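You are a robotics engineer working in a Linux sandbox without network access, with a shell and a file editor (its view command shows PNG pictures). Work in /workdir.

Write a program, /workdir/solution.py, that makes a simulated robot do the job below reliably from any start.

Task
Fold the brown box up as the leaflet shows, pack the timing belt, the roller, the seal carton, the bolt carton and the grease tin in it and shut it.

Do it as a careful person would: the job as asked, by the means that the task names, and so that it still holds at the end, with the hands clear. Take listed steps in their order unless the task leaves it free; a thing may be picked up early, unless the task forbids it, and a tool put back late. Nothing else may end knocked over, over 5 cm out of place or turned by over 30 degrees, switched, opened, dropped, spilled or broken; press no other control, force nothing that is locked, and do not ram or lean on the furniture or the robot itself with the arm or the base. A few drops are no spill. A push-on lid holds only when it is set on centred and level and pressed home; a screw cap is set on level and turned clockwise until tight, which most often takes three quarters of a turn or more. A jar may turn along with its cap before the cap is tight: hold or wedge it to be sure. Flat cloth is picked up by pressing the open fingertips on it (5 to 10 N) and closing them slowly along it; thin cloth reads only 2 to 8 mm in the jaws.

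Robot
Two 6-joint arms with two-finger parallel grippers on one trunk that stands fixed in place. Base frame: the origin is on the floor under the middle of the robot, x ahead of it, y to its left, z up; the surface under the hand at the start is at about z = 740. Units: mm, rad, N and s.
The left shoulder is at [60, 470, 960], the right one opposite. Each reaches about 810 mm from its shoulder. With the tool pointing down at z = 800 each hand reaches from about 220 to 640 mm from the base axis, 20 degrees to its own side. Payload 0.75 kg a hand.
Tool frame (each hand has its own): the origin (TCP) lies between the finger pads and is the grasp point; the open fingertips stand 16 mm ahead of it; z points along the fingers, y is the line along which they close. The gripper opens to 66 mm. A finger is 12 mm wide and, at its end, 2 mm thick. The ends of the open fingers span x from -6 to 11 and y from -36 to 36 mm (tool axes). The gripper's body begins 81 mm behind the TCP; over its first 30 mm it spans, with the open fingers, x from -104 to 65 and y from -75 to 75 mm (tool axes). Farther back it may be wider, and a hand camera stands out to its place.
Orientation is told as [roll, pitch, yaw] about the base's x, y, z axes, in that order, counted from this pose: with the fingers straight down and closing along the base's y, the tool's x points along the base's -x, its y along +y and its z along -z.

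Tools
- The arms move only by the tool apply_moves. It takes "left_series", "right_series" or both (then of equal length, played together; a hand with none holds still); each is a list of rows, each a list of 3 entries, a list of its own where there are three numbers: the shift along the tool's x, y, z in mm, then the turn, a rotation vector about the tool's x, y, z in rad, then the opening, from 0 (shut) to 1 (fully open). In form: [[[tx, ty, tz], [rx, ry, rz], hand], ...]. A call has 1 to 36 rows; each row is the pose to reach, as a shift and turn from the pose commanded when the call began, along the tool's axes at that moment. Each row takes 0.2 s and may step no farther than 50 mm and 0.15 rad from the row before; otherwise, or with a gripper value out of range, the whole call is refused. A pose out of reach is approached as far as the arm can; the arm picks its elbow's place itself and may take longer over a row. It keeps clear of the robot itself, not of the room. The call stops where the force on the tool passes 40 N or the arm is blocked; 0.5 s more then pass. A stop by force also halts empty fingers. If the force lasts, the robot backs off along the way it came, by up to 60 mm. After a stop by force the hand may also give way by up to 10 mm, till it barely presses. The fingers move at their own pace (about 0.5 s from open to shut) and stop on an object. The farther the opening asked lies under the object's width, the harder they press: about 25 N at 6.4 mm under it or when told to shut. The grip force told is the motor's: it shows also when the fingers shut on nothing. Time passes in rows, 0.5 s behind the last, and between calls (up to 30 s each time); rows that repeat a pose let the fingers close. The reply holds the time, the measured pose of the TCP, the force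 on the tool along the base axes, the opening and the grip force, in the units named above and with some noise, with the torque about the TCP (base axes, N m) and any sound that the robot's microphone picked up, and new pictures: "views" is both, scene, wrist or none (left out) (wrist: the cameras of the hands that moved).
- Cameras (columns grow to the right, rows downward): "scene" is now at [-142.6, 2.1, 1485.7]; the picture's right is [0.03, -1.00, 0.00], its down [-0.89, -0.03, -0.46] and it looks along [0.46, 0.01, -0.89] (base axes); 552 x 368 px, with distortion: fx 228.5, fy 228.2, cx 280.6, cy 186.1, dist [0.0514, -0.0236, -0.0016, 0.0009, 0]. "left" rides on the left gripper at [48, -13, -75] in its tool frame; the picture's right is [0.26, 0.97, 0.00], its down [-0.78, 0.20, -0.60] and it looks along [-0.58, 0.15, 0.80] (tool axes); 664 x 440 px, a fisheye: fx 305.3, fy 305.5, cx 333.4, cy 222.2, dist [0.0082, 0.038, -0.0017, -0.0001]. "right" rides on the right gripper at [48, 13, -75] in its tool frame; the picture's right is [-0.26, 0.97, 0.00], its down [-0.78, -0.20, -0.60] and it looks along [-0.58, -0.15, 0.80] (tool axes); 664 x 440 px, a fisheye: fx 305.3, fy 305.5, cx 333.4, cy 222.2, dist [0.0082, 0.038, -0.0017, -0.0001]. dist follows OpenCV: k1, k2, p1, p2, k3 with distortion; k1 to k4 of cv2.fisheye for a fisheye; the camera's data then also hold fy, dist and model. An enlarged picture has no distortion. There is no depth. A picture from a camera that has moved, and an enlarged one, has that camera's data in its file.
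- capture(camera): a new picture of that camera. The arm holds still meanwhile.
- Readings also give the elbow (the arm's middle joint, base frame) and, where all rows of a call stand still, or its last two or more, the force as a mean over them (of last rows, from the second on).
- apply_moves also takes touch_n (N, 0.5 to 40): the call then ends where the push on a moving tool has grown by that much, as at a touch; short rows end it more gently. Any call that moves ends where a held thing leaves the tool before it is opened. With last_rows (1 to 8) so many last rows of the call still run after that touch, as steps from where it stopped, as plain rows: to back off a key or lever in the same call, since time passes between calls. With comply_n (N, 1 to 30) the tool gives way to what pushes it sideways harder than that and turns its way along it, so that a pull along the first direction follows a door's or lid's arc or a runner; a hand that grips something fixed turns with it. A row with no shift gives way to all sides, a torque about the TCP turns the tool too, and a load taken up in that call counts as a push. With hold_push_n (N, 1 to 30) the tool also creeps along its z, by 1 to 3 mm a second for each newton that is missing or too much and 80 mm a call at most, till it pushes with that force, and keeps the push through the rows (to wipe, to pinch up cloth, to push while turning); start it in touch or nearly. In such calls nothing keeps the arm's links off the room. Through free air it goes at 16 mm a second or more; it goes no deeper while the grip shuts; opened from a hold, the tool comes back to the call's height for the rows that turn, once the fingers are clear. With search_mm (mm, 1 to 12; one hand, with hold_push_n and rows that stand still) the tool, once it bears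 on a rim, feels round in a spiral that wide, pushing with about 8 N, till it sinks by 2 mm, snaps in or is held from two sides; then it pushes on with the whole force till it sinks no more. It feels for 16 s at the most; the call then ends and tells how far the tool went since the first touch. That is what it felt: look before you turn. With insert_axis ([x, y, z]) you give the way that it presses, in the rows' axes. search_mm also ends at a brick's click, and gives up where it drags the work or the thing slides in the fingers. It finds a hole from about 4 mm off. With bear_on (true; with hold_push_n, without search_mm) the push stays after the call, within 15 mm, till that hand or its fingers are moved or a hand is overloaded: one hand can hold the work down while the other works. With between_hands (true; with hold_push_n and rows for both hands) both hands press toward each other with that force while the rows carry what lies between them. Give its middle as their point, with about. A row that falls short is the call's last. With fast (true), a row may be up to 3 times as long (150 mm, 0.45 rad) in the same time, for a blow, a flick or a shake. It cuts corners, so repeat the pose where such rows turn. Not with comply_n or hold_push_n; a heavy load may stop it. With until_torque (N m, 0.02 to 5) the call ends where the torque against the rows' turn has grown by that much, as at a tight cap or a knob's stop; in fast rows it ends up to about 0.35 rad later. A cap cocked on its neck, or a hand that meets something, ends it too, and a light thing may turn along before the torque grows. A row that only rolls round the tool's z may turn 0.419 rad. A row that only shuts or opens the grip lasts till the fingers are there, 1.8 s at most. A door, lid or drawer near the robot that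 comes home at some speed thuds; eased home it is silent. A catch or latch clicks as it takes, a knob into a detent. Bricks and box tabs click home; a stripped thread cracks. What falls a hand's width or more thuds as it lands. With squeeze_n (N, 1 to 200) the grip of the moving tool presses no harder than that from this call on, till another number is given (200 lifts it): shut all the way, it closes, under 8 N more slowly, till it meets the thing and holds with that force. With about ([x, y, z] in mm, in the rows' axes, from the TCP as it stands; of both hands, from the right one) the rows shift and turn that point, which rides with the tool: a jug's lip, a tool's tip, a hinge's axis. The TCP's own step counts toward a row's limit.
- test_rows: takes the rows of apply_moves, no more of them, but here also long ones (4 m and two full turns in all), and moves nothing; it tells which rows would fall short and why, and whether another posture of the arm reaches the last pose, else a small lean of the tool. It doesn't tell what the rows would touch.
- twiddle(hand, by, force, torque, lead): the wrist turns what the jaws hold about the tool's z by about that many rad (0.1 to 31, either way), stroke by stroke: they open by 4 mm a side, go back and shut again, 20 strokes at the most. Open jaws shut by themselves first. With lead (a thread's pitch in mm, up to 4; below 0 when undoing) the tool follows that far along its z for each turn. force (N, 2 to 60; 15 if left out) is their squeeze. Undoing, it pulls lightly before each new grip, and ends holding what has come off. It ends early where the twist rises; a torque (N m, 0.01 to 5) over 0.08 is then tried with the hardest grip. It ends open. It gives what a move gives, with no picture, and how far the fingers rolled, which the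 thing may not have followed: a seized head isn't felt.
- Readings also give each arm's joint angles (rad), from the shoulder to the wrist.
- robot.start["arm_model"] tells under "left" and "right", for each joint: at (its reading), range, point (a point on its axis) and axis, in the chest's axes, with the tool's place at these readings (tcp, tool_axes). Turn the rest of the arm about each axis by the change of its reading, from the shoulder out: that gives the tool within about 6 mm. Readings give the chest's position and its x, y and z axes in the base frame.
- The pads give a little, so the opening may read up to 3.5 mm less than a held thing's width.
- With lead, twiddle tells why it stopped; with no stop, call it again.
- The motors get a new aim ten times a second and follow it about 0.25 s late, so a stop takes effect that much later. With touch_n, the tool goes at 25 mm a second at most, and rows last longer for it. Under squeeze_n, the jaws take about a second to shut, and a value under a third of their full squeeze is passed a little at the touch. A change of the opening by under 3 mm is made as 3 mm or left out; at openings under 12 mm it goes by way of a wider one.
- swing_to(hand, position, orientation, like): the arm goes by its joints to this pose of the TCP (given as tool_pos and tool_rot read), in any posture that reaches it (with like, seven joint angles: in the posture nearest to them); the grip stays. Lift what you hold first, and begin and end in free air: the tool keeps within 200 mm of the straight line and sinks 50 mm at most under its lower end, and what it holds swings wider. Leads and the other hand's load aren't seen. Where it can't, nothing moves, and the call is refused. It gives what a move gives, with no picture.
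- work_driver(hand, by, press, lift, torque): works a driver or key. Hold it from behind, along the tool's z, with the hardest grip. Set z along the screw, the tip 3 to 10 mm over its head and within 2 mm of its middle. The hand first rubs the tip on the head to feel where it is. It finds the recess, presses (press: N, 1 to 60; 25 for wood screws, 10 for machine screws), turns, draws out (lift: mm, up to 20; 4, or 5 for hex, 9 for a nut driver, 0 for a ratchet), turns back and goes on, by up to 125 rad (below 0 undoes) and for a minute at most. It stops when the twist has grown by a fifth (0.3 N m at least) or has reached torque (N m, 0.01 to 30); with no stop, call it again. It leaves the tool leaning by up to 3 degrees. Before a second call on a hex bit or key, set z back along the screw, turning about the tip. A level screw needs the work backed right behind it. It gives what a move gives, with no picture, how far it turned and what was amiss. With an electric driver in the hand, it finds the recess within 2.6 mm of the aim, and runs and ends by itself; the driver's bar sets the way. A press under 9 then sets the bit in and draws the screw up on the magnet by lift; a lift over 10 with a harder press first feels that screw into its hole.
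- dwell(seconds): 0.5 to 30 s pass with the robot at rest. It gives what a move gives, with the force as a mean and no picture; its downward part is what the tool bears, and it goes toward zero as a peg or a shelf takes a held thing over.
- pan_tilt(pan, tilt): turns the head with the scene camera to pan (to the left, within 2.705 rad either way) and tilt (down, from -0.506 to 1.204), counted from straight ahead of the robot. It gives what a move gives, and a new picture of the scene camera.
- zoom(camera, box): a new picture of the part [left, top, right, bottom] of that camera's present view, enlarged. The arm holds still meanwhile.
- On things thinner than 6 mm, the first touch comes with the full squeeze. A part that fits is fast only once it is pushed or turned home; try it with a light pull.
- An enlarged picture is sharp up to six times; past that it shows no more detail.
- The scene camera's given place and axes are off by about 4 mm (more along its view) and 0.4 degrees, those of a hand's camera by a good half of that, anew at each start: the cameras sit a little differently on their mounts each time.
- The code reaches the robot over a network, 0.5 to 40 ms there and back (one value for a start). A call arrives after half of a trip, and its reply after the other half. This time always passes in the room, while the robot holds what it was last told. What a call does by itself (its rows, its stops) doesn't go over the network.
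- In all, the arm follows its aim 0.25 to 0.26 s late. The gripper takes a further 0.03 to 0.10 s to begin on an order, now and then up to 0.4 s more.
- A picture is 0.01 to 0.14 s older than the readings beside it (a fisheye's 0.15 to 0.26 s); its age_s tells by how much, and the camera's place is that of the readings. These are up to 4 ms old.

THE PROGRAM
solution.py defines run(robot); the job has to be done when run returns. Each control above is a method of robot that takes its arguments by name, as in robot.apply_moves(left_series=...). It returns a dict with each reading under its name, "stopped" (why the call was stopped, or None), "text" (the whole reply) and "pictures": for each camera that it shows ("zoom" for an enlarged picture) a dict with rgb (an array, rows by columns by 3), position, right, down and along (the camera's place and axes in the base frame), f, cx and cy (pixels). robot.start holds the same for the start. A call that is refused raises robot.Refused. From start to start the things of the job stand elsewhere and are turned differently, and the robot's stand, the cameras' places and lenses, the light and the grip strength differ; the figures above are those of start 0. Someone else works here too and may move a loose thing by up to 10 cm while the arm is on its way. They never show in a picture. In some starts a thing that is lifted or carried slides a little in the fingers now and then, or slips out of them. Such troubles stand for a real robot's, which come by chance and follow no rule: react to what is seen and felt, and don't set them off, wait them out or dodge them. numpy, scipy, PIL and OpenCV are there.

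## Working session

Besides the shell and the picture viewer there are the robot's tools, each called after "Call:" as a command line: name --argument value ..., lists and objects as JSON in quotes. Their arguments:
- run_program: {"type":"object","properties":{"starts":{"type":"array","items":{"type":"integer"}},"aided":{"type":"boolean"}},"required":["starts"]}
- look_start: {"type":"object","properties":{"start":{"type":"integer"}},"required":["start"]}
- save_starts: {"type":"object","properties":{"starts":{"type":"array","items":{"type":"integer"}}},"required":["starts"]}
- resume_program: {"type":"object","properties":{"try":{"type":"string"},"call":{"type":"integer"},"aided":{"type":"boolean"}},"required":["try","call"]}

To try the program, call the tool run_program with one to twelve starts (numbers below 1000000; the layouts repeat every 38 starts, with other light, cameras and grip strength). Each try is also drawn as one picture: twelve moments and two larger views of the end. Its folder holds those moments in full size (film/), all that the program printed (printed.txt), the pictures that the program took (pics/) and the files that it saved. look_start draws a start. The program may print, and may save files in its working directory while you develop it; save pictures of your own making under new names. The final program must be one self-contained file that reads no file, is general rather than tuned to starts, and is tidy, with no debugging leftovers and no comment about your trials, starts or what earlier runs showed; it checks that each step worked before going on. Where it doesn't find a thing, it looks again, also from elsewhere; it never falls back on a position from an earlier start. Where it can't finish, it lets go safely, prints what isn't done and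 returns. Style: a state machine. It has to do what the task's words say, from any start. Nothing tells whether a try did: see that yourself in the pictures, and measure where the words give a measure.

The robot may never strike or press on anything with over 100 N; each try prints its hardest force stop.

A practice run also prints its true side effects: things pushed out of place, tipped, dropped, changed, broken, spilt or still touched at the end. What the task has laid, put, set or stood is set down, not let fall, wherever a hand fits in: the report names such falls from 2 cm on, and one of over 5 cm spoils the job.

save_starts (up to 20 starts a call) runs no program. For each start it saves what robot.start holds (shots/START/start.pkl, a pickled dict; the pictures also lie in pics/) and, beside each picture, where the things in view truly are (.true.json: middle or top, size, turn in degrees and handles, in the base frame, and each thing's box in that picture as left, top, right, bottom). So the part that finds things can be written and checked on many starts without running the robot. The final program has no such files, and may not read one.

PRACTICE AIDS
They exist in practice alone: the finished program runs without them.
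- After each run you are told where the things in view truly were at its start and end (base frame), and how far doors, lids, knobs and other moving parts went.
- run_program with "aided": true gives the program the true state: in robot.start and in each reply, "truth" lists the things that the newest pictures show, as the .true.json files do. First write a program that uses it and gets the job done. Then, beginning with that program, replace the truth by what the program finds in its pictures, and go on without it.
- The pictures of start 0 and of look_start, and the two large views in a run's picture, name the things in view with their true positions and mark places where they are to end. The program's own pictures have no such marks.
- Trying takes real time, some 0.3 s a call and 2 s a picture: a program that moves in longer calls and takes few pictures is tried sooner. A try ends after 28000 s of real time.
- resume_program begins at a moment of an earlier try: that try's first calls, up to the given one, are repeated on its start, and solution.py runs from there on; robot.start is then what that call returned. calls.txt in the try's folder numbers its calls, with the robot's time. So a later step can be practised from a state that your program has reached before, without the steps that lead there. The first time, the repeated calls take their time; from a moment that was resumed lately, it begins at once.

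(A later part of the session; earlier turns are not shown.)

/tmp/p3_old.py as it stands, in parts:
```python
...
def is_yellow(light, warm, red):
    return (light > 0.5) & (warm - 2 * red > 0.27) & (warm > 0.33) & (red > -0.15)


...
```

```bash
cd /workdir && sed -i 's/(warm - 2 \* red > 0.27) & (warm > 0.33)/(warm - 2 * red > 0.35) \& (warm > 0.5)/' /tmp/p3_old.py && python3 dev/reg.py '114_start[459]' 'bolt carton' 2>&1 | head -30; sed -n '/== fold the far front ear in @call 302/,/call 446/p' runs/114_start15/printed.txt | cut -c1-150; grep -n "^3[12][0-9] " runs/114_start15/moves.txt | cut -c1-250 | sed -n 1,16p
```

```text
11 both; shift [0.7 1.7 2.2 2.3]
114_start4/pics/864_zoom.png bolt carton None [382.7 -55. ]
114_start9/pics/008_zoom.png bolt carton None [459.4 342.4]
114_start9/pics/009_zoom.png bolt carton None [458.9 343.3]
114_start9/pics/011_zoom.png bolt carton None [458.1 341.7]
114_start9/pics/295_zoom.png bolt carton None [459.4 341.6]
114_start9/pics/307_zoom.png bolt carton None [459.3 342.1]
114_start9/pics/1194_zoom.png bolt carton None [459.1 367.4]
114_start9/pics/1197_zoom.png bolt carton None [459.1 367.3]
114_start9/pics/1200_zoom.png bolt carton None [459.  367.3]
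114_start9/pics/1203_zoom.png bolt carton None [458.8 367.5]
== fold the far front ear in @call 302 t=573
  look25[304] s q=0.99 at [404.1 -64.5   0.5] err [4.3 1.7 0.5]
  look26[311] r q=1.00 at [405.2 -65.5   0.2] err [3.8 1.9 0.5] ffe=-38/-38 nbe=88/98
   NOTE[322] stopped in row 1 (right hand): the arm was blocked (hand on something outside) turn_ear:1354 ear:1885
Failed to fold the far front ear in: a move was stopped: stopped in row 1 (right hand): the arm was blocked (hand on something outside); the commanded
== fold the far front ear in @call 327 t=631
  look27[328] s q=0.98 at [414.8 -54.9   5.2] err [4.  2.1 0.6] ffe=-38/40 ns=83/76
  drag[335] [399. -60.   0.]
  look28[338] s q=0.98 at [411.  -58.8   3. ] err [4.2 1.2 0.5] ffe=-38/40 ns=83/76
  drag[345] [399. -60.   0.]
  look29[348] s q=0.98 at [408.9 -59.6   2.2] err [4.3 1.6 0.5] ffe=-38/40 ns=83/76
  drag[355] [399. -60.   0.]
  look30[358] s q=0.98 at [408.5 -59.6   2.1] err [4.1 1.8 0.6] ffe=-38/40 ns=83/76
  drag[365] [399. -60.   0.]
  look31[368] s q=0.98 at [407.7 -59.6   1.9] err [4.1 1.8 0.5] ffe=-38/40 ns=83/76
  drag[375] [399. -60.   0.]
  look32[378] s q=0.98 at [407.6 -59.7   1.9] err [4.2 1.7 0.4] ffe=-38/40 ns=83/76
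  drag[385] [399. -60.   0.]
  look33[388] s q=0.98 at [407.  -59.6   1.7] err [4.2 1.8 0.4] ffe=-38/40 ns=83/76
  drag[395] [399. -60.   0.]
  look34[398] s q=0.98 at [406.7 -59.7   1.7] err [4.1 1.7 0.5] ffe=-38/40 ns=83/76
  drag[405] [399. -60.   0.]
  look35[408] s q=0.98 at [406.4 -59.7   1.6] err [4.2 1.7 0.6] ffe=-38/40 ns=83/76
  drag[415] [399. -60.   0.]
  look36[418] s q=0.98 at [405.9 -59.7   1.5] err [4.3 1.7 0.6] ffe=-38/40 ns=83/76
  look37[425] r q=0.99 at [406.4 -59.8   1.5] err [4.  1.8 0.6] ffe=40/40
  look38[441] r q=0.99 at [410.9 -32.9   3.3] err [4.1 1.9 0.5] ffe=82/80 fbe=85/112 nbe=88/110
Failed to fold the far front ear in: the box has been moved.
== fold the far front ear in @call 446 t=937
273:311 wait:511 wrist:997 look:1070 | l  at [404.  -9.   7.] err [-0.4 -4.4  1.1] push [  0.   0. -24.] F [-1.  0. 25.] w 64.6/66 g 0 | r* at [ 405. -179.   90.] err [1.4 3.4 0.8] push [0. 0. 0.] F [-2. -2.  1.] w 65.6/66 g 0 # fs=92 fbe=80 ns=78 nf
274:313 travel:508 approach:1115 turn_ear:1348 | l  at [404.  -9.   7.] err [-0.4 -4.4  1. ] push [  0.   0. -24.] F [-1.  0. 26.] w 64.3/66 g 0 | r* at [ 523. -173.   70.] err [-0.3  1.4 -1.4] push [0. 0. 0.] F [-3. -2.  1.] w 65.6/66 g 0 # fs=92 ff
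275:314 approach:1117 turn_ear:1348 ear:1885 | l  at [404.  -9.   7.] err [-0.4 -4.4  1. ] push [  0.   0. -24.] F [-1.  0. 27.] w 64.3/66 g 0 | r* at [ 523. -173.   17.] err [0.5 1.2 0.6] push [0. 0. 0.] F [1. 1. 1.] w 65.6/66 g 0 # fs=92 ffe=-38 fb
276:315 turn_ear:1351 ear:1885 | l  at [404.  -9.   7.] err [-0.4 -4.4  1. ] push [  0.   0. -24.] F [ 0.  0. 26.] w 64.3/66 g 0 | r* at [ 509. -185.   17.] err [-0.8 -0.2 -2.3] push [0. 0. 0.] F [ 5.  2. -2.] w 65.6/66 g 0 # fs=92 ffe=-36 fbe=80 ns=
277:316 turn_ear:1354 ear:1885 | l  at [404.  -9.   7.] err [-0.4 -4.4  1. ] push [  0.   0. -24.] F [-2.  2. 26.] w 64.3/66 g 0 | r* at [ 477. -200.   17.] err [-0.   0.  -1.1] push [0. 0. 0.] F [ 4.  1. -2.] w 65.9/66 g 0 # fs=92 ffe=-2 fbe=80 ns=7
278:317 turn_ear:1354 ear:1885 | l  at [404.  -9.   7.] err [-0.5 -4.4  1. ] push [  0.   0. -24.] F [-1.  0. 27.] w 64.3/66 g 0 | r* at [ 456. -195.   18.] err [-0.2  2.3 -1.5] push [-1.  0.  0.] F [ 4.  1. -3.] w 65.9/66 g 0 # fs=92 ffe=29 fbe=80 n
279:318 turn_ear:1354 ear:1885 | l  at [404.  -9.   7.] err [-0.4 -4.3  1. ] push [  0.   0. -24.] F [-1.  1. 26.] w 64.3/66 g 0 | r* at [ 436. -176.   17.] err [ 2.9 -0.8  0. ] push [-1.  2.  0.] F [ 4. -0. -2.] w 65.9/66 g 0 # fs=92 ffe=64 fbe=80 n
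280:319 turn_ear:1354 ear:1885 | l  at [404.  -9.   7.] err [-0.3 -4.1  0.9] push [  0.   0. -24.] F [-2.  2. 27.] w 64.3/66 g 0 | r* at [ 429. -147.   15.] err [ 17.2 -21.2  -0.6] push [1. 2. 0.] F [ -4. -13.   5.] w 65.6/66 g 0 # fs=92 ffe=69 fbe=8
281:320 turn_ear:1354 ear:1885 | l  at [404.  -9.   7.] err [ 2.4 -2.1  1. ] push [  0.   0. -24.] F [-5.  6. 29.] w 63.4/66 g 0 | r* at [ 432. -116.   14.] err [ 29.8 -40.7  -1.6] push [1. 2. 0.] F [ -5. -19.   2.] w 65.9/66 g 0 # fs=92 ffe=72 fbe=8
282:321 turn_ear:1354 ear:1885 | l  at [404.  -9.   7.] err [ 3.8 -0.6  1. ] push [  0.   0. -24.] F [-3.  6. 30.] w 62.4/66 g 0 | r* at [432. -96.  15.] err [ 39.4 -49.6  -2.1] push [2. 2. 0.] F [ -2. -18.   1.] w 65.9/66 g 1 # fs=92 ffe=75 fbe=88 n
283:322 turn_ear:1354 ear:1885 | r* at [424. -86.  15.] err [ 49.7 -55.8  -2.2] push [2. 2. 0.] F [-0. -1.  1.] w 65.6/66 g 0 # fs=91 ffe=75 fbe=92 ns=77 nbe=99
284:323 withdraw:1140 recover:1785 | r* at [ 469. -180.   90.] err [ 0.  -0.   0.6] push [0. 0. 0.] F [ 4.  2. -2.] w 65.6/66 g 0 # fs=91 ffe=40 fbe=93 ns=76 nbe=100
285:324 withdraw:1140 recover:1785 | l* at [405.  56.  90.] err [-0.3 -0.  -0.5] push [0. 0. 0.] F [ 2. -3. -2.] w 65.6/66 g 0 # ffe=40 fbe=88 nfe=82 nbe=88
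286:325 travel:508 park:1129 recover:1786 | l* at [280. 500. 280.] err [-4.4 -1.7  1.4] push [0. 0. 0.] F [2. 1. 2.] w 65.6/66 g 0 # fs=90 ffe=40 fbe=88 ns=76 nfe=82 nbe=88
287:326 travel:508 park:1129 recover:1786 | r* at [ 280. -500.  280.] err [-0.6 -0.3  0.6] push [0. 0. 0.] F [ 4. -0.  1.] w 65.6/66 g 0 # nfe=82
288:327 wait:511 | r* at [ 280. -500.  280.] err [-0.7 -0.3  0.5] push [0. 0. 0.] F [3. 0. 0.] w 65.6/66 g 0 # nfe=82
```

```bash
cd /workdir; wc -l src/*; grep -n "^def \|^class \|    def " src/p5_skills.py src/p6_job.py src/p4_bench.py src/p2_arms.py | head -200
```

```text
   283 src/p1_model.py
   316 src/p2_arms.py
   361 src/p3_vision.py
   135 src/p4_bench.py
   652 src/p5_skills.py
   277 src/p6_job.py
  2024 total
src/p5_skills.py:3:class Hands:
src/p5_skills.py:6:    def __init__(self, body, bench):
src/p5_skills.py:10:    def easiest(self, arm, options, ways, liking=lambda option: 0):
src/p5_skills.py:19:    def approach(self, arm, way, finger=0, height=70):
src/p5_skills.py:26:    def lift_off(self, arm, height=80, opening=None):
src/p5_skills.py:32:    def park(self, *arms):
src/p5_skills.py:38:    def withdraw(self, arm):
src/p5_skills.py:50:    def hold(self, arm, spot, closing, lean, opening, force):
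src/p5_skills.py:59:    def peer(self, arm, y, *loose, height=90):
src/p5_skills.py:63:        def ways(option):
src/p5_skills.py:67:        def near(option):
src/p5_skills.py:78:    def drag(self, goal):
src/p5_skills.py:83:            def way(pose, option):
src/p5_skills.py:99:        def pulls(presses):
src/p5_skills.py:103:        def slip(presses):
src/p5_skills.py:121:def sliding_pulls(box, motion, hands, presses):
src/p5_skills.py:137:class Folding(Hands):
src/p5_skills.py:140:    def finger_for(self, arm, ways):
src/p5_skills.py:144:    def pinch(self, arm, flap, angle, vigour, inset=10, farthest=45):
src/p5_skills.py:149:        def edge(bend):
src/p5_skills.py:153:        def way(inner, tilt, width, under=0):
src/p5_skills.py:157:        def middle(way, inner):
src/p5_skills.py:186:    def sweep(self, arm, flap, start, top):
src/p5_skills.py:192:        def directions(angle):
src/p5_skills.py:196:        def way(inner, angle):
src/p5_skills.py:229:    def raise_flap(self, arm, flap, least, viewpoint, carried=()):
src/p5_skills.py:248:    def turn_ear(self, arm, side, row, start, top):
src/p5_skills.py:253:        def directions(angle):
src/p5_skills.py:257:        def way(angle, lean):
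src/p5_skills.py:262:        def between_fingers(lean):
src/p5_skills.py:285:    def roll_front(self, arm, x):
src/p5_skills.py:290:        def way(angles, lean, opening, depth, force, forward):
src/p5_skills.py:309:    def shove_front(self, arm, x):
src/p5_skills.py:317:    def lock_front(self, arm, x, thumb):
src/p5_skills.py:321:        def way(y, z, opening, pull=0, press=0, rows=None):
src/p5_skills.py:343:    def steady(self, arm):
src/p5_skills.py:347:        def ways(option):
src/p5_skills.py:358:    def lift_lid(self, arm):
src/p5_skills.py:363:        def way(bend, opening=0):
src/p5_skills.py:374:    def peg(self, back, lid, along, lean, force=0):
src/p5_skills.py:382:    def swing_lid(self, arm, stages):
src/p5_skills.py:394:    def tuck_flap(self, arm, backstop):
src/p5_skills.py:398:        def on_flap(lid, flap, radius=28):
src/p5_skills.py:401:        def way(lid, front, forward=0, down=1):
src/p5_skills.py:417:        def gets_to(lid, front, forward=0, down=1):
src/p5_skills.py:461:def lid_point(back, lid, along, inside):
src/p5_skills.py:473:def intrudes(item, box, areas, margin=0):
src/p5_skills.py:478:class Carrying(Hands):
src/p5_skills.py:482:    def grasp(item, grip, opening=OPEN):
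src/p5_skills.py:487:    def rate(self, arm, item, grip, spare, things, margin):
src/p5_skills.py:495:    def plan(self, item, goals):
src/p5_skills.py:510:    def slot(self, item):
src/p5_skills.py:517:        def placed(shift):
src/p5_skills.py:520:        def room(shift):
src/p5_skills.py:528:    def either_way(goal):
src/p5_skills.py:532:    def free_spot(self, item, boxes):
src/p5_skills.py:543:    def parking(self, item, boxes):
src/p5_skills.py:555:    def pick(self, arm, item, grip):
src/p5_skills.py:576:    def set_down(self, arm, goal, grip, height):
src/p5_skills.py:589:    def carry(self, item, arm, grip, goal):
src/p5_skills.py:602:    def tug(self, item, boxes):
src/p5_skills.py:616:        def ways(option):
src/p5_skills.py:628:    def locate(self, name):
src/p5_skills.py:644:    def put_aside(self, item, boxes):
src/p6_job.py:7:class Job(Folding, Carrying):
src/p6_job.py:10:    def __init__(self, robot):
src/p6_job.py:30:    def run(self):
src/p6_job.py:36:    def attempt(self, state):
src/p6_job.py:46:    def recover(self):
src/p6_job.py:61:    def survey(self):
src/p6_job.py:65:    def calibrate(self):
src/p6_job.py:92:    def bring(self, goal, low, high, areas=()):
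src/p6_job.py:111:    def prepare(self, near=0, far=142, turn=0, farthest=406):
src/p6_job.py:119:    def release(self, holder):
src/p6_job.py:126:    def side_flap(end):
src/p6_job.py:129:    def side(self, end):
src/p6_job.py:140:    def ear(self, end, row):
src/p6_job.py:155:    def inner_wall(self):
src/p6_job.py:167:    def front_stands(self):
src/p6_job.py:174:    def front(self):
src/p6_job.py:197:    def wing(self, end):
src/p6_job.py:205:    def flap(self):
src/p6_job.py:214:    def pack(self, name):
src/p6_job.py:232:    def opening(self):
src/p6_job.py:237:    def raise_lid(self):
src/p6_job.py:262:    def shut(self):
src/p6_job.py:276:def run(robot):
src/p4_bench.py:7:class Bench:
src/p4_bench.py:10:    def __init__(self, body):
src/p4_bench.py:17:    def solids(self, box=False):
src/p4_bench.py:24:    def zoom(self, points):
src/p4_bench.py:31:    def zoom_table(self, low, high):
src/p4_bench.py:34:    def zoom_box(self):
src/p4_bench.py:38:    def wrist(self, arm):
src/p4_bench.py:44:    def survey(self):
src/p4_bench.py:56:    def map_table(self):
src/p4_bench.py:74:    def spot(self, view, names=KINDS, low=WORK_LOW, high=WORK_HIGH):
src/p4_bench.py:84:    def find_items(self, names=KINDS):
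src/p4_bench.py:97:    def wall_gap(self, item):
src/p4_bench.py:102:    def in_box(self, item):
src/p4_bench.py:105:    def contents(self):
src/p4_bench.py:110:    def look(self, *loose, arm=None):
src/p4_bench.py:126:    def move_box(self, box):
src/p4_bench.py:132:    def expect(self, **angles):
src/p2_arms.py:26:def fingertip(opening, finger=0):
src/p2_arms.py:31:class Arm:
src/p2_arms.py:34:    def __init__(self, body, name):
src/p2_arms.py:45:    def forward(self, q):
src/p2_arms.py:54:    def inverse(self, place, axes):
src/p2_arms.py:65:    def solve(self, way, finger=0):
src/p2_arms.py:69:    def jacobian(self, q):
src/p2_arms.py:78:    def spheres(self, q=None, opening=None):
src/p2_arms.py:90:    def other(self):
src/p2_arms.py:94:    def width(self):
src/p2_arms.py:98:    def squeeze(self):
src/p2_arms.py:102:    def force(self):
src/p2_arms.py:106:    def axes(self):
src/p2_arms.py:109:    def reading(self):
src/p2_arms.py:114:    def joints(self):
src/p2_arms.py:121:    def tip(self, finger=0):
src/p2_arms.py:125:    def set_offsets(self, offsets):
src/p2_arms.py:131:    def line(self, ways, finger=0, step=25, turn=0.1):
src/p2_arms.py:154:    def clearance(self, q, opening, solids):
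src/p2_arms.py:158:    def ease(self, ways, solids, finger=0, room=20):
src/p2_arms.py:169:    def between(self, a, b, fine=1):
src/p2_arms.py:173:    def route(self, goal, opening, solids, margin):
src/p2_arms.py:178:        def free(a, b):
src/p2_arms.py:206:    def move(self, *ways, finger=0, step=25, turn=0.1, **options):
src/p2_arms.py:210:    def shift(self, by, opening=None, push=ZERO, rows=None, **options):
src/p2_arms.py:215:    def travel(self, way, solids, finger=0, margin=15):
src/p2_arms.py:227:    def wait(self, seconds, **options):
src/p2_arms.py:230:    def settle(self, tip, finger=0):
src/p2_arms.py:241:    def descend(self, way, levels, finger=0):
src/p2_arms.py:252:    def bear(self, way, force, finger=0):
src/p2_arms.py:261:class Body:
src/p2_arms.py:264:    def __init__(self, robot):
src/p2_arms.py:268:    def play(self, plans, **options):
src/p2_arms.py:288:    def fill(arm, rows):
src/p2_arms.py:300:    def halted(self, moving):
```

```bash
cd /workdir; cat src/p6_job.py
```

```text
# ------------------------------------------------------------------------------------------- the job

LOCKED = (*FRONT, 'far side', 'near side', 'far front ear', 'near front ear')
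TRIES = 7


class Job(Folding, Carrying):
    """The state machine. A state that works leads to the next; one that fails leads by 'recover' back to itself."""

    def __init__(self, robot):
        body = Body(robot)
        super().__init__(body, Bench(body))
        self.states = {
            'survey the table': self.survey,
            'calibrate the arms': self.calibrate,
            **{f'raise the {end} side': partial(self.side, end) for end in ('far', 'near')},
            **{f'fold the {end} {row} ear in': partial(self.ear, end, row)
               for end in ('near', 'far') for row in ('back', 'front')},
            'bend the inner wall': self.inner_wall,
            'lock the front wall': self.front,
            **{f'raise the {end} wing': partial(self.wing, end) for end in ('far', 'near')},
            'raise the flap': self.flap,
            'slide the box between the hands': partial(self.bring, (370, -15, 0), (350, -35, -0.07), (390, 5, 0.07)),
            **{f'pack the {name}': partial(self.pack, name) for name in KINDS},
            'raise the lid': self.raise_lid,
            'shut the box': self.shut,
        }
        self.todo, self.failures = list(self.states), Counter()

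    def run(self):
        state = self.todo[0]
        while state != 'end':
            state = self.recover() if state == 'recover' else self.attempt(state)
        print('Not done: ' + ', '.join(self.todo) + '.' if self.todo else 'The box is folded, packed and shut.')

    def attempt(self, state):
        try:
            self.states[state]()
        except (Trouble, self.body.robot.Refused) as trouble:
            print(f'Failed to {state}: {trouble}.')
            self.failures[state] += 1
            return 'recover'
        self.todo.remove(state)
        return self.todo[0] if self.todo else 'end'

    def recover(self):
        """Take the hands out of the work; then try again, or give up."""
        for _ in range(3):
            try:
                for arm in sorted(self.body.arms, key=lambda arm: -arm.tip()[2]):
                    if arm.tip()[2] < TABLE + 240:
                        self.withdraw(arm)
                self.park()
                break
            except (Trouble, self.body.robot.Refused) as trouble:
                print(f'Failed to clear the hands: {trouble}.')
        return self.todo[0] if self.failures[self.todo[0]] < TRIES else 'end'

    # ---- getting ready

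    def survey(self):
        self.park()
        self.bench.survey()

    def calibrate(self):
        """Photograph the flat blank from many poses of each hand; this tells the joints' and cameras' errors."""
        bench, random = self.bench, np.random.default_rng(sum(self.failures.values()))
        views = [bench.look()]
        for arm, span in (self.right, (-170, 30)), (self.left, (30, 280)):
            ways, solids = [], bench.solids(box=True)
            for x, y, z, turn, way_of_lean, lean in random.uniform((-130, span[0], 60, -50, -25, 0),
                                                                   (110, span[1], 150, 140, 115, 40), (300, 6)):
                axes = tool_axes(np.r_[heading(90 + arm.sign * turn), 0], -lean * np.r_[heading(arm.sign * way_of_lean), 0])
                way = Way(bench.box.at(x, y, z), axes, OPEN)
                if len(ways) < 10 and arm.ease([way], solids, room=40) > 0.8:
                    ways.append(way)
            for way in sorted(ways, key=lambda way: arm.solve(way)[5]):
                arm.travel(way, solids, margin=25)
                views.append(bench.wrist(arm))
            self.park(arm)
        before = bench.box
        bench.look()
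        if np.linalg.norm(bench.box.origin - before.origin) > 3:
            raise Trouble('the blank has been moved')
        bench.box, bench.errors = fit_cameras(views, bench.box)
        for arm in self.body.arms:
            arm.set_offsets(bench.errors[arm.name][6:])
        bench.survey()
        for name in KINDS.keys() - bench.items.keys():
            self.locate(name)

    def bring(self, goal, low, high, areas=()):
        """Drag the box to `goal` unless it stands between `low` and `high`; clear its way and these areas of items."""
        bench = self.bench
        for _ in range(12):
            self.park()
            bench.spot(bench.look())
            place = bench.box.place
            there = np.all((place >= low) & (place <= high))
            boxes = [bench.box.changed(share * (goal - place) * (not there)) for share in np.linspace(0.2, 1, 5)]
            in_way = [item for item in bench.items.values() if intrudes(item, boxes[-1], areas)
                      or not there and any(intrudes(item, box, BLANK) for box in boxes)]
            if in_way:
                self.put_aside(self.locate(in_way[0].name), boxes)
            elif there:
                return
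            else:
                self.drag(boxes[-1])
        raise Trouble('the box does not come to its place')

    def prepare(self, near=0, far=142, turn=0, farthest=406):
        """Make room for folding work that reaches this far from the box's middle toward and away from the robot."""
        low, high = max(PLATFORM_EDGE + near, 345), min(self.bench.leaflet[0] - far, farthest)
        low = min(low, high - 8)
        spare = min(7, (high - low) / 2)
        self.bring((np.clip(402, low + spare, high - spare), -60, turn), (low, -72, turn - 0.04), (high, -50, turn + 0.04),
                   ELBOW_ROOM)

    def release(self, holder):
        self.park(holder.other)
        self.lift_off(holder)

    # ---- folding

    @staticmethod
    def side_flap(end):
        return Flap(f'{end} side', np.array([SIDES[end] * HALF_X, -50, 0]), -SIDES[end] * EX, WALL, -10 * EY, 0.35, 12, 154)

    def side(self, end):
        if end == 'far':
            self.prepare(far=163, farthest=392)
        elif self.bench.leaflet[0] > 548:
            self.prepare(near=211)
        else:
            self.prepare(near=207, far=128, turn=0.09)
        self.hold(self.left, (-28 if end == 'far' else 0, 55), EX, 40, OPEN, 26)
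        self.raise_flap(self.right, self.side_flap(end), 84, -80, (f'{end} front ear', f'{end} back ear'))
        self.release(self.left)

    def ear(self, end, row):
        name, arm, y = f'{end} {row} ear', *((self.right, -1) if row == 'front' else (self.left, 1))
        self.prepare(**{end: 158 if end == 'far' else 193})
        if row == 'front':
            self.hold(self.left, (0, 55), EX, 40, OPEN, 26)
        else:
            self.hold(self.right, (0, -20), -EX, -25, 30, 26)
        for top in (146, 149, 152, None):
            angle = self.peer(arm, 115 * y, name)[name]
            if angle > 72:
                return self.release(arm.other)
            if top:
                self.bench.expect(**{name: self.turn_ear(arm, SIDES[end], y, angle, top + 3 * y)})
        raise Trouble(f'the {name} does not stay in')

    def inner_wall(self):
        self.prepare()
        flap = Flap('inner wall', np.array([-15, -143, 0]), EY, 49.3, ZERO, 0, 0, 0)
        for vigour in (5, 5, 7, 9, 9):
            angles = self.peer(self.right, -160, 'wall top')
            bend = angles['wall top'] + angles['inner wall']
            if bend > 12:
                return
            bend = self.pinch(self.right, flap, bend * (bend > 4), vigour, inset=9, farthest=40)
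            self.bench.expect(wall_top=bend / 2, inner_wall=0)
        raise Trouble('the inner wall does not stay up')

    def front_stands(self):
        angles = self.peer(self.right, -120, *FRONT, height=110)
        stands = angles['front wall'] > 80 and sum(map(angles.get, FRONT)) > 200
        if stands:
            self.bench.expect(**dict.fromkeys(LOCKED, 90))
        return stands

    def front(self):
        bench, right, x = self.bench, self.right, 45
        self.park()
        bench.look(*FRONT)
        self.prepare(far=170)
        self.hold(self.left, (0, 45), EX, 40, 8, 26)
        if self.front_stands():
            self.approach(right, Way(bench.box.at(x, -80, 22), bench.box.tool(EY), 40))
        else:
            for end in SIDES:
                angle = self.peer(right, -80, f'{end} side')[f'{end} side']
                if angle < 88:
                    self.sweep(right, self.side_flap(end), angle, 96)
            angles = self.peer(right, -150, *FRONT, height=110)
            self.body.clicks = 0
            (self.shove_front if sum(map(angles.get, FRONT)) > 130 else self.roll_front)(right, x)
            bench.expect(**dict.fromkeys(LOCKED, 90))
        self.lock_front(right, x, self.left)
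        self.park(self.left)
        if not (self.front_stands() and self.body.clicks):
            raise Trouble('the tabs did not click into their slots')
        bench.bent -= set(LOCKED)

    def wing(self, end):
        self.prepare(*((0, 150) if end == 'far' else (208, 115)))
        self.hold(self.right, (-45 if end == 'far' else 0, 164), EX, -36, 20, 24)
        lean = EY * (4 if end == 'far' else 10)
        flap = Flap(f'{end} wing', np.array([SIDES[end] * WING_X, 272, 0]), -SIDES[end] * EX, 40, lean, 0.28, 10, 158)
        self.raise_flap(self.left, flap, 88, 290)
        self.release(self.right)

    def flap(self):
        """The flap is bent only part of the way: its spring against the front wall is what keeps the lid shut."""
        self.prepare(far=115)
        self.hold(self.right, (-35, 164), EX, -36, 20, 24)
        self.raise_flap(self.left, Flap('flap', np.array([0, 312.7, 0]), -EY, FLAP, ZERO, 0.3, 10, 96), 46, 320)
        self.release(self.right)

    # ---- packing and shutting

    def pack(self, name):
        bench = self.bench
        for attempt in range(6):
            self.park()
            bench.look()
            item = self.locate(name)
            goal = self.slot(item)
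            if bench.in_box(item) and np.linalg.norm(item.foot[:2] - goal.foot[:2]) < 9 and bench.wall_gap(item) > 5:
                return
            rating, *how = self.plan(item, self.either_way(goal))
            if bench.in_box(item) and (rating < 0.1 or attempt > 3):
                return
            if rating > 0.1:
                self.carry(item, *how)
            else:
                self.put_aside(item, [self.bench.box])
        raise Trouble(f'the {name} does not get into the box')

    def opening(self):
        """Measure how far the lid has come round, from 0 (flat on the table) to 180 degrees (shut)."""
        self.bench.look('back wall', 'lid')
        return self.bench.box.angles['back wall'] + self.bench.box.angles['lid']

    def raise_lid(self):
        self.park()
        self.opening()
        self.steady(self.right)
        for _ in range(3):
            if self.opening() > 12:
                break
            self.peer(self.left, 115)
            for side in SIDES.values():
                self.turn_ear(self.left, side, 1, 72, 104)
            self.peer(self.left, 280, 'near wing')
            self.lift_lid(self.left)
            self.bench.expect(back_wall=12, lid=12)
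            self.park(self.left)
        else:
            raise Trouble('the lid does not stay up')
        self.swing_lid(self.left, LID_UP)
        self.withdraw(self.right)
        self.left.move(self.peg(70, 8, 140, 48), self.peg(40, 0, 150, 48), self.peg(28, 0, 190, 48), step=15)
        self.bench.expect(back_wall=48, lid=6)
        self.park()
        self.opening()
        if self.bench.box.angles['back wall'] < 20:
            raise Trouble('the back wall did not come up')

    def shut(self):
        bench = self.bench
        self.park()
        self.opening()
        self.swing_lid(self.left, LID_OVER)
        bench.look('lid')
        self.tuck_flap(self.right, self.left)
        self.park()
        self.right.wait(5)
        bench.look('lid', 'flap')
        if bench.box.angles['back wall'] + bench.box.angles['lid'] < 175 or bench.box.angles['flap'] < 42:
            raise Trouble('the lid does not stay shut')


def run(robot):
    Job(robot).run()
```

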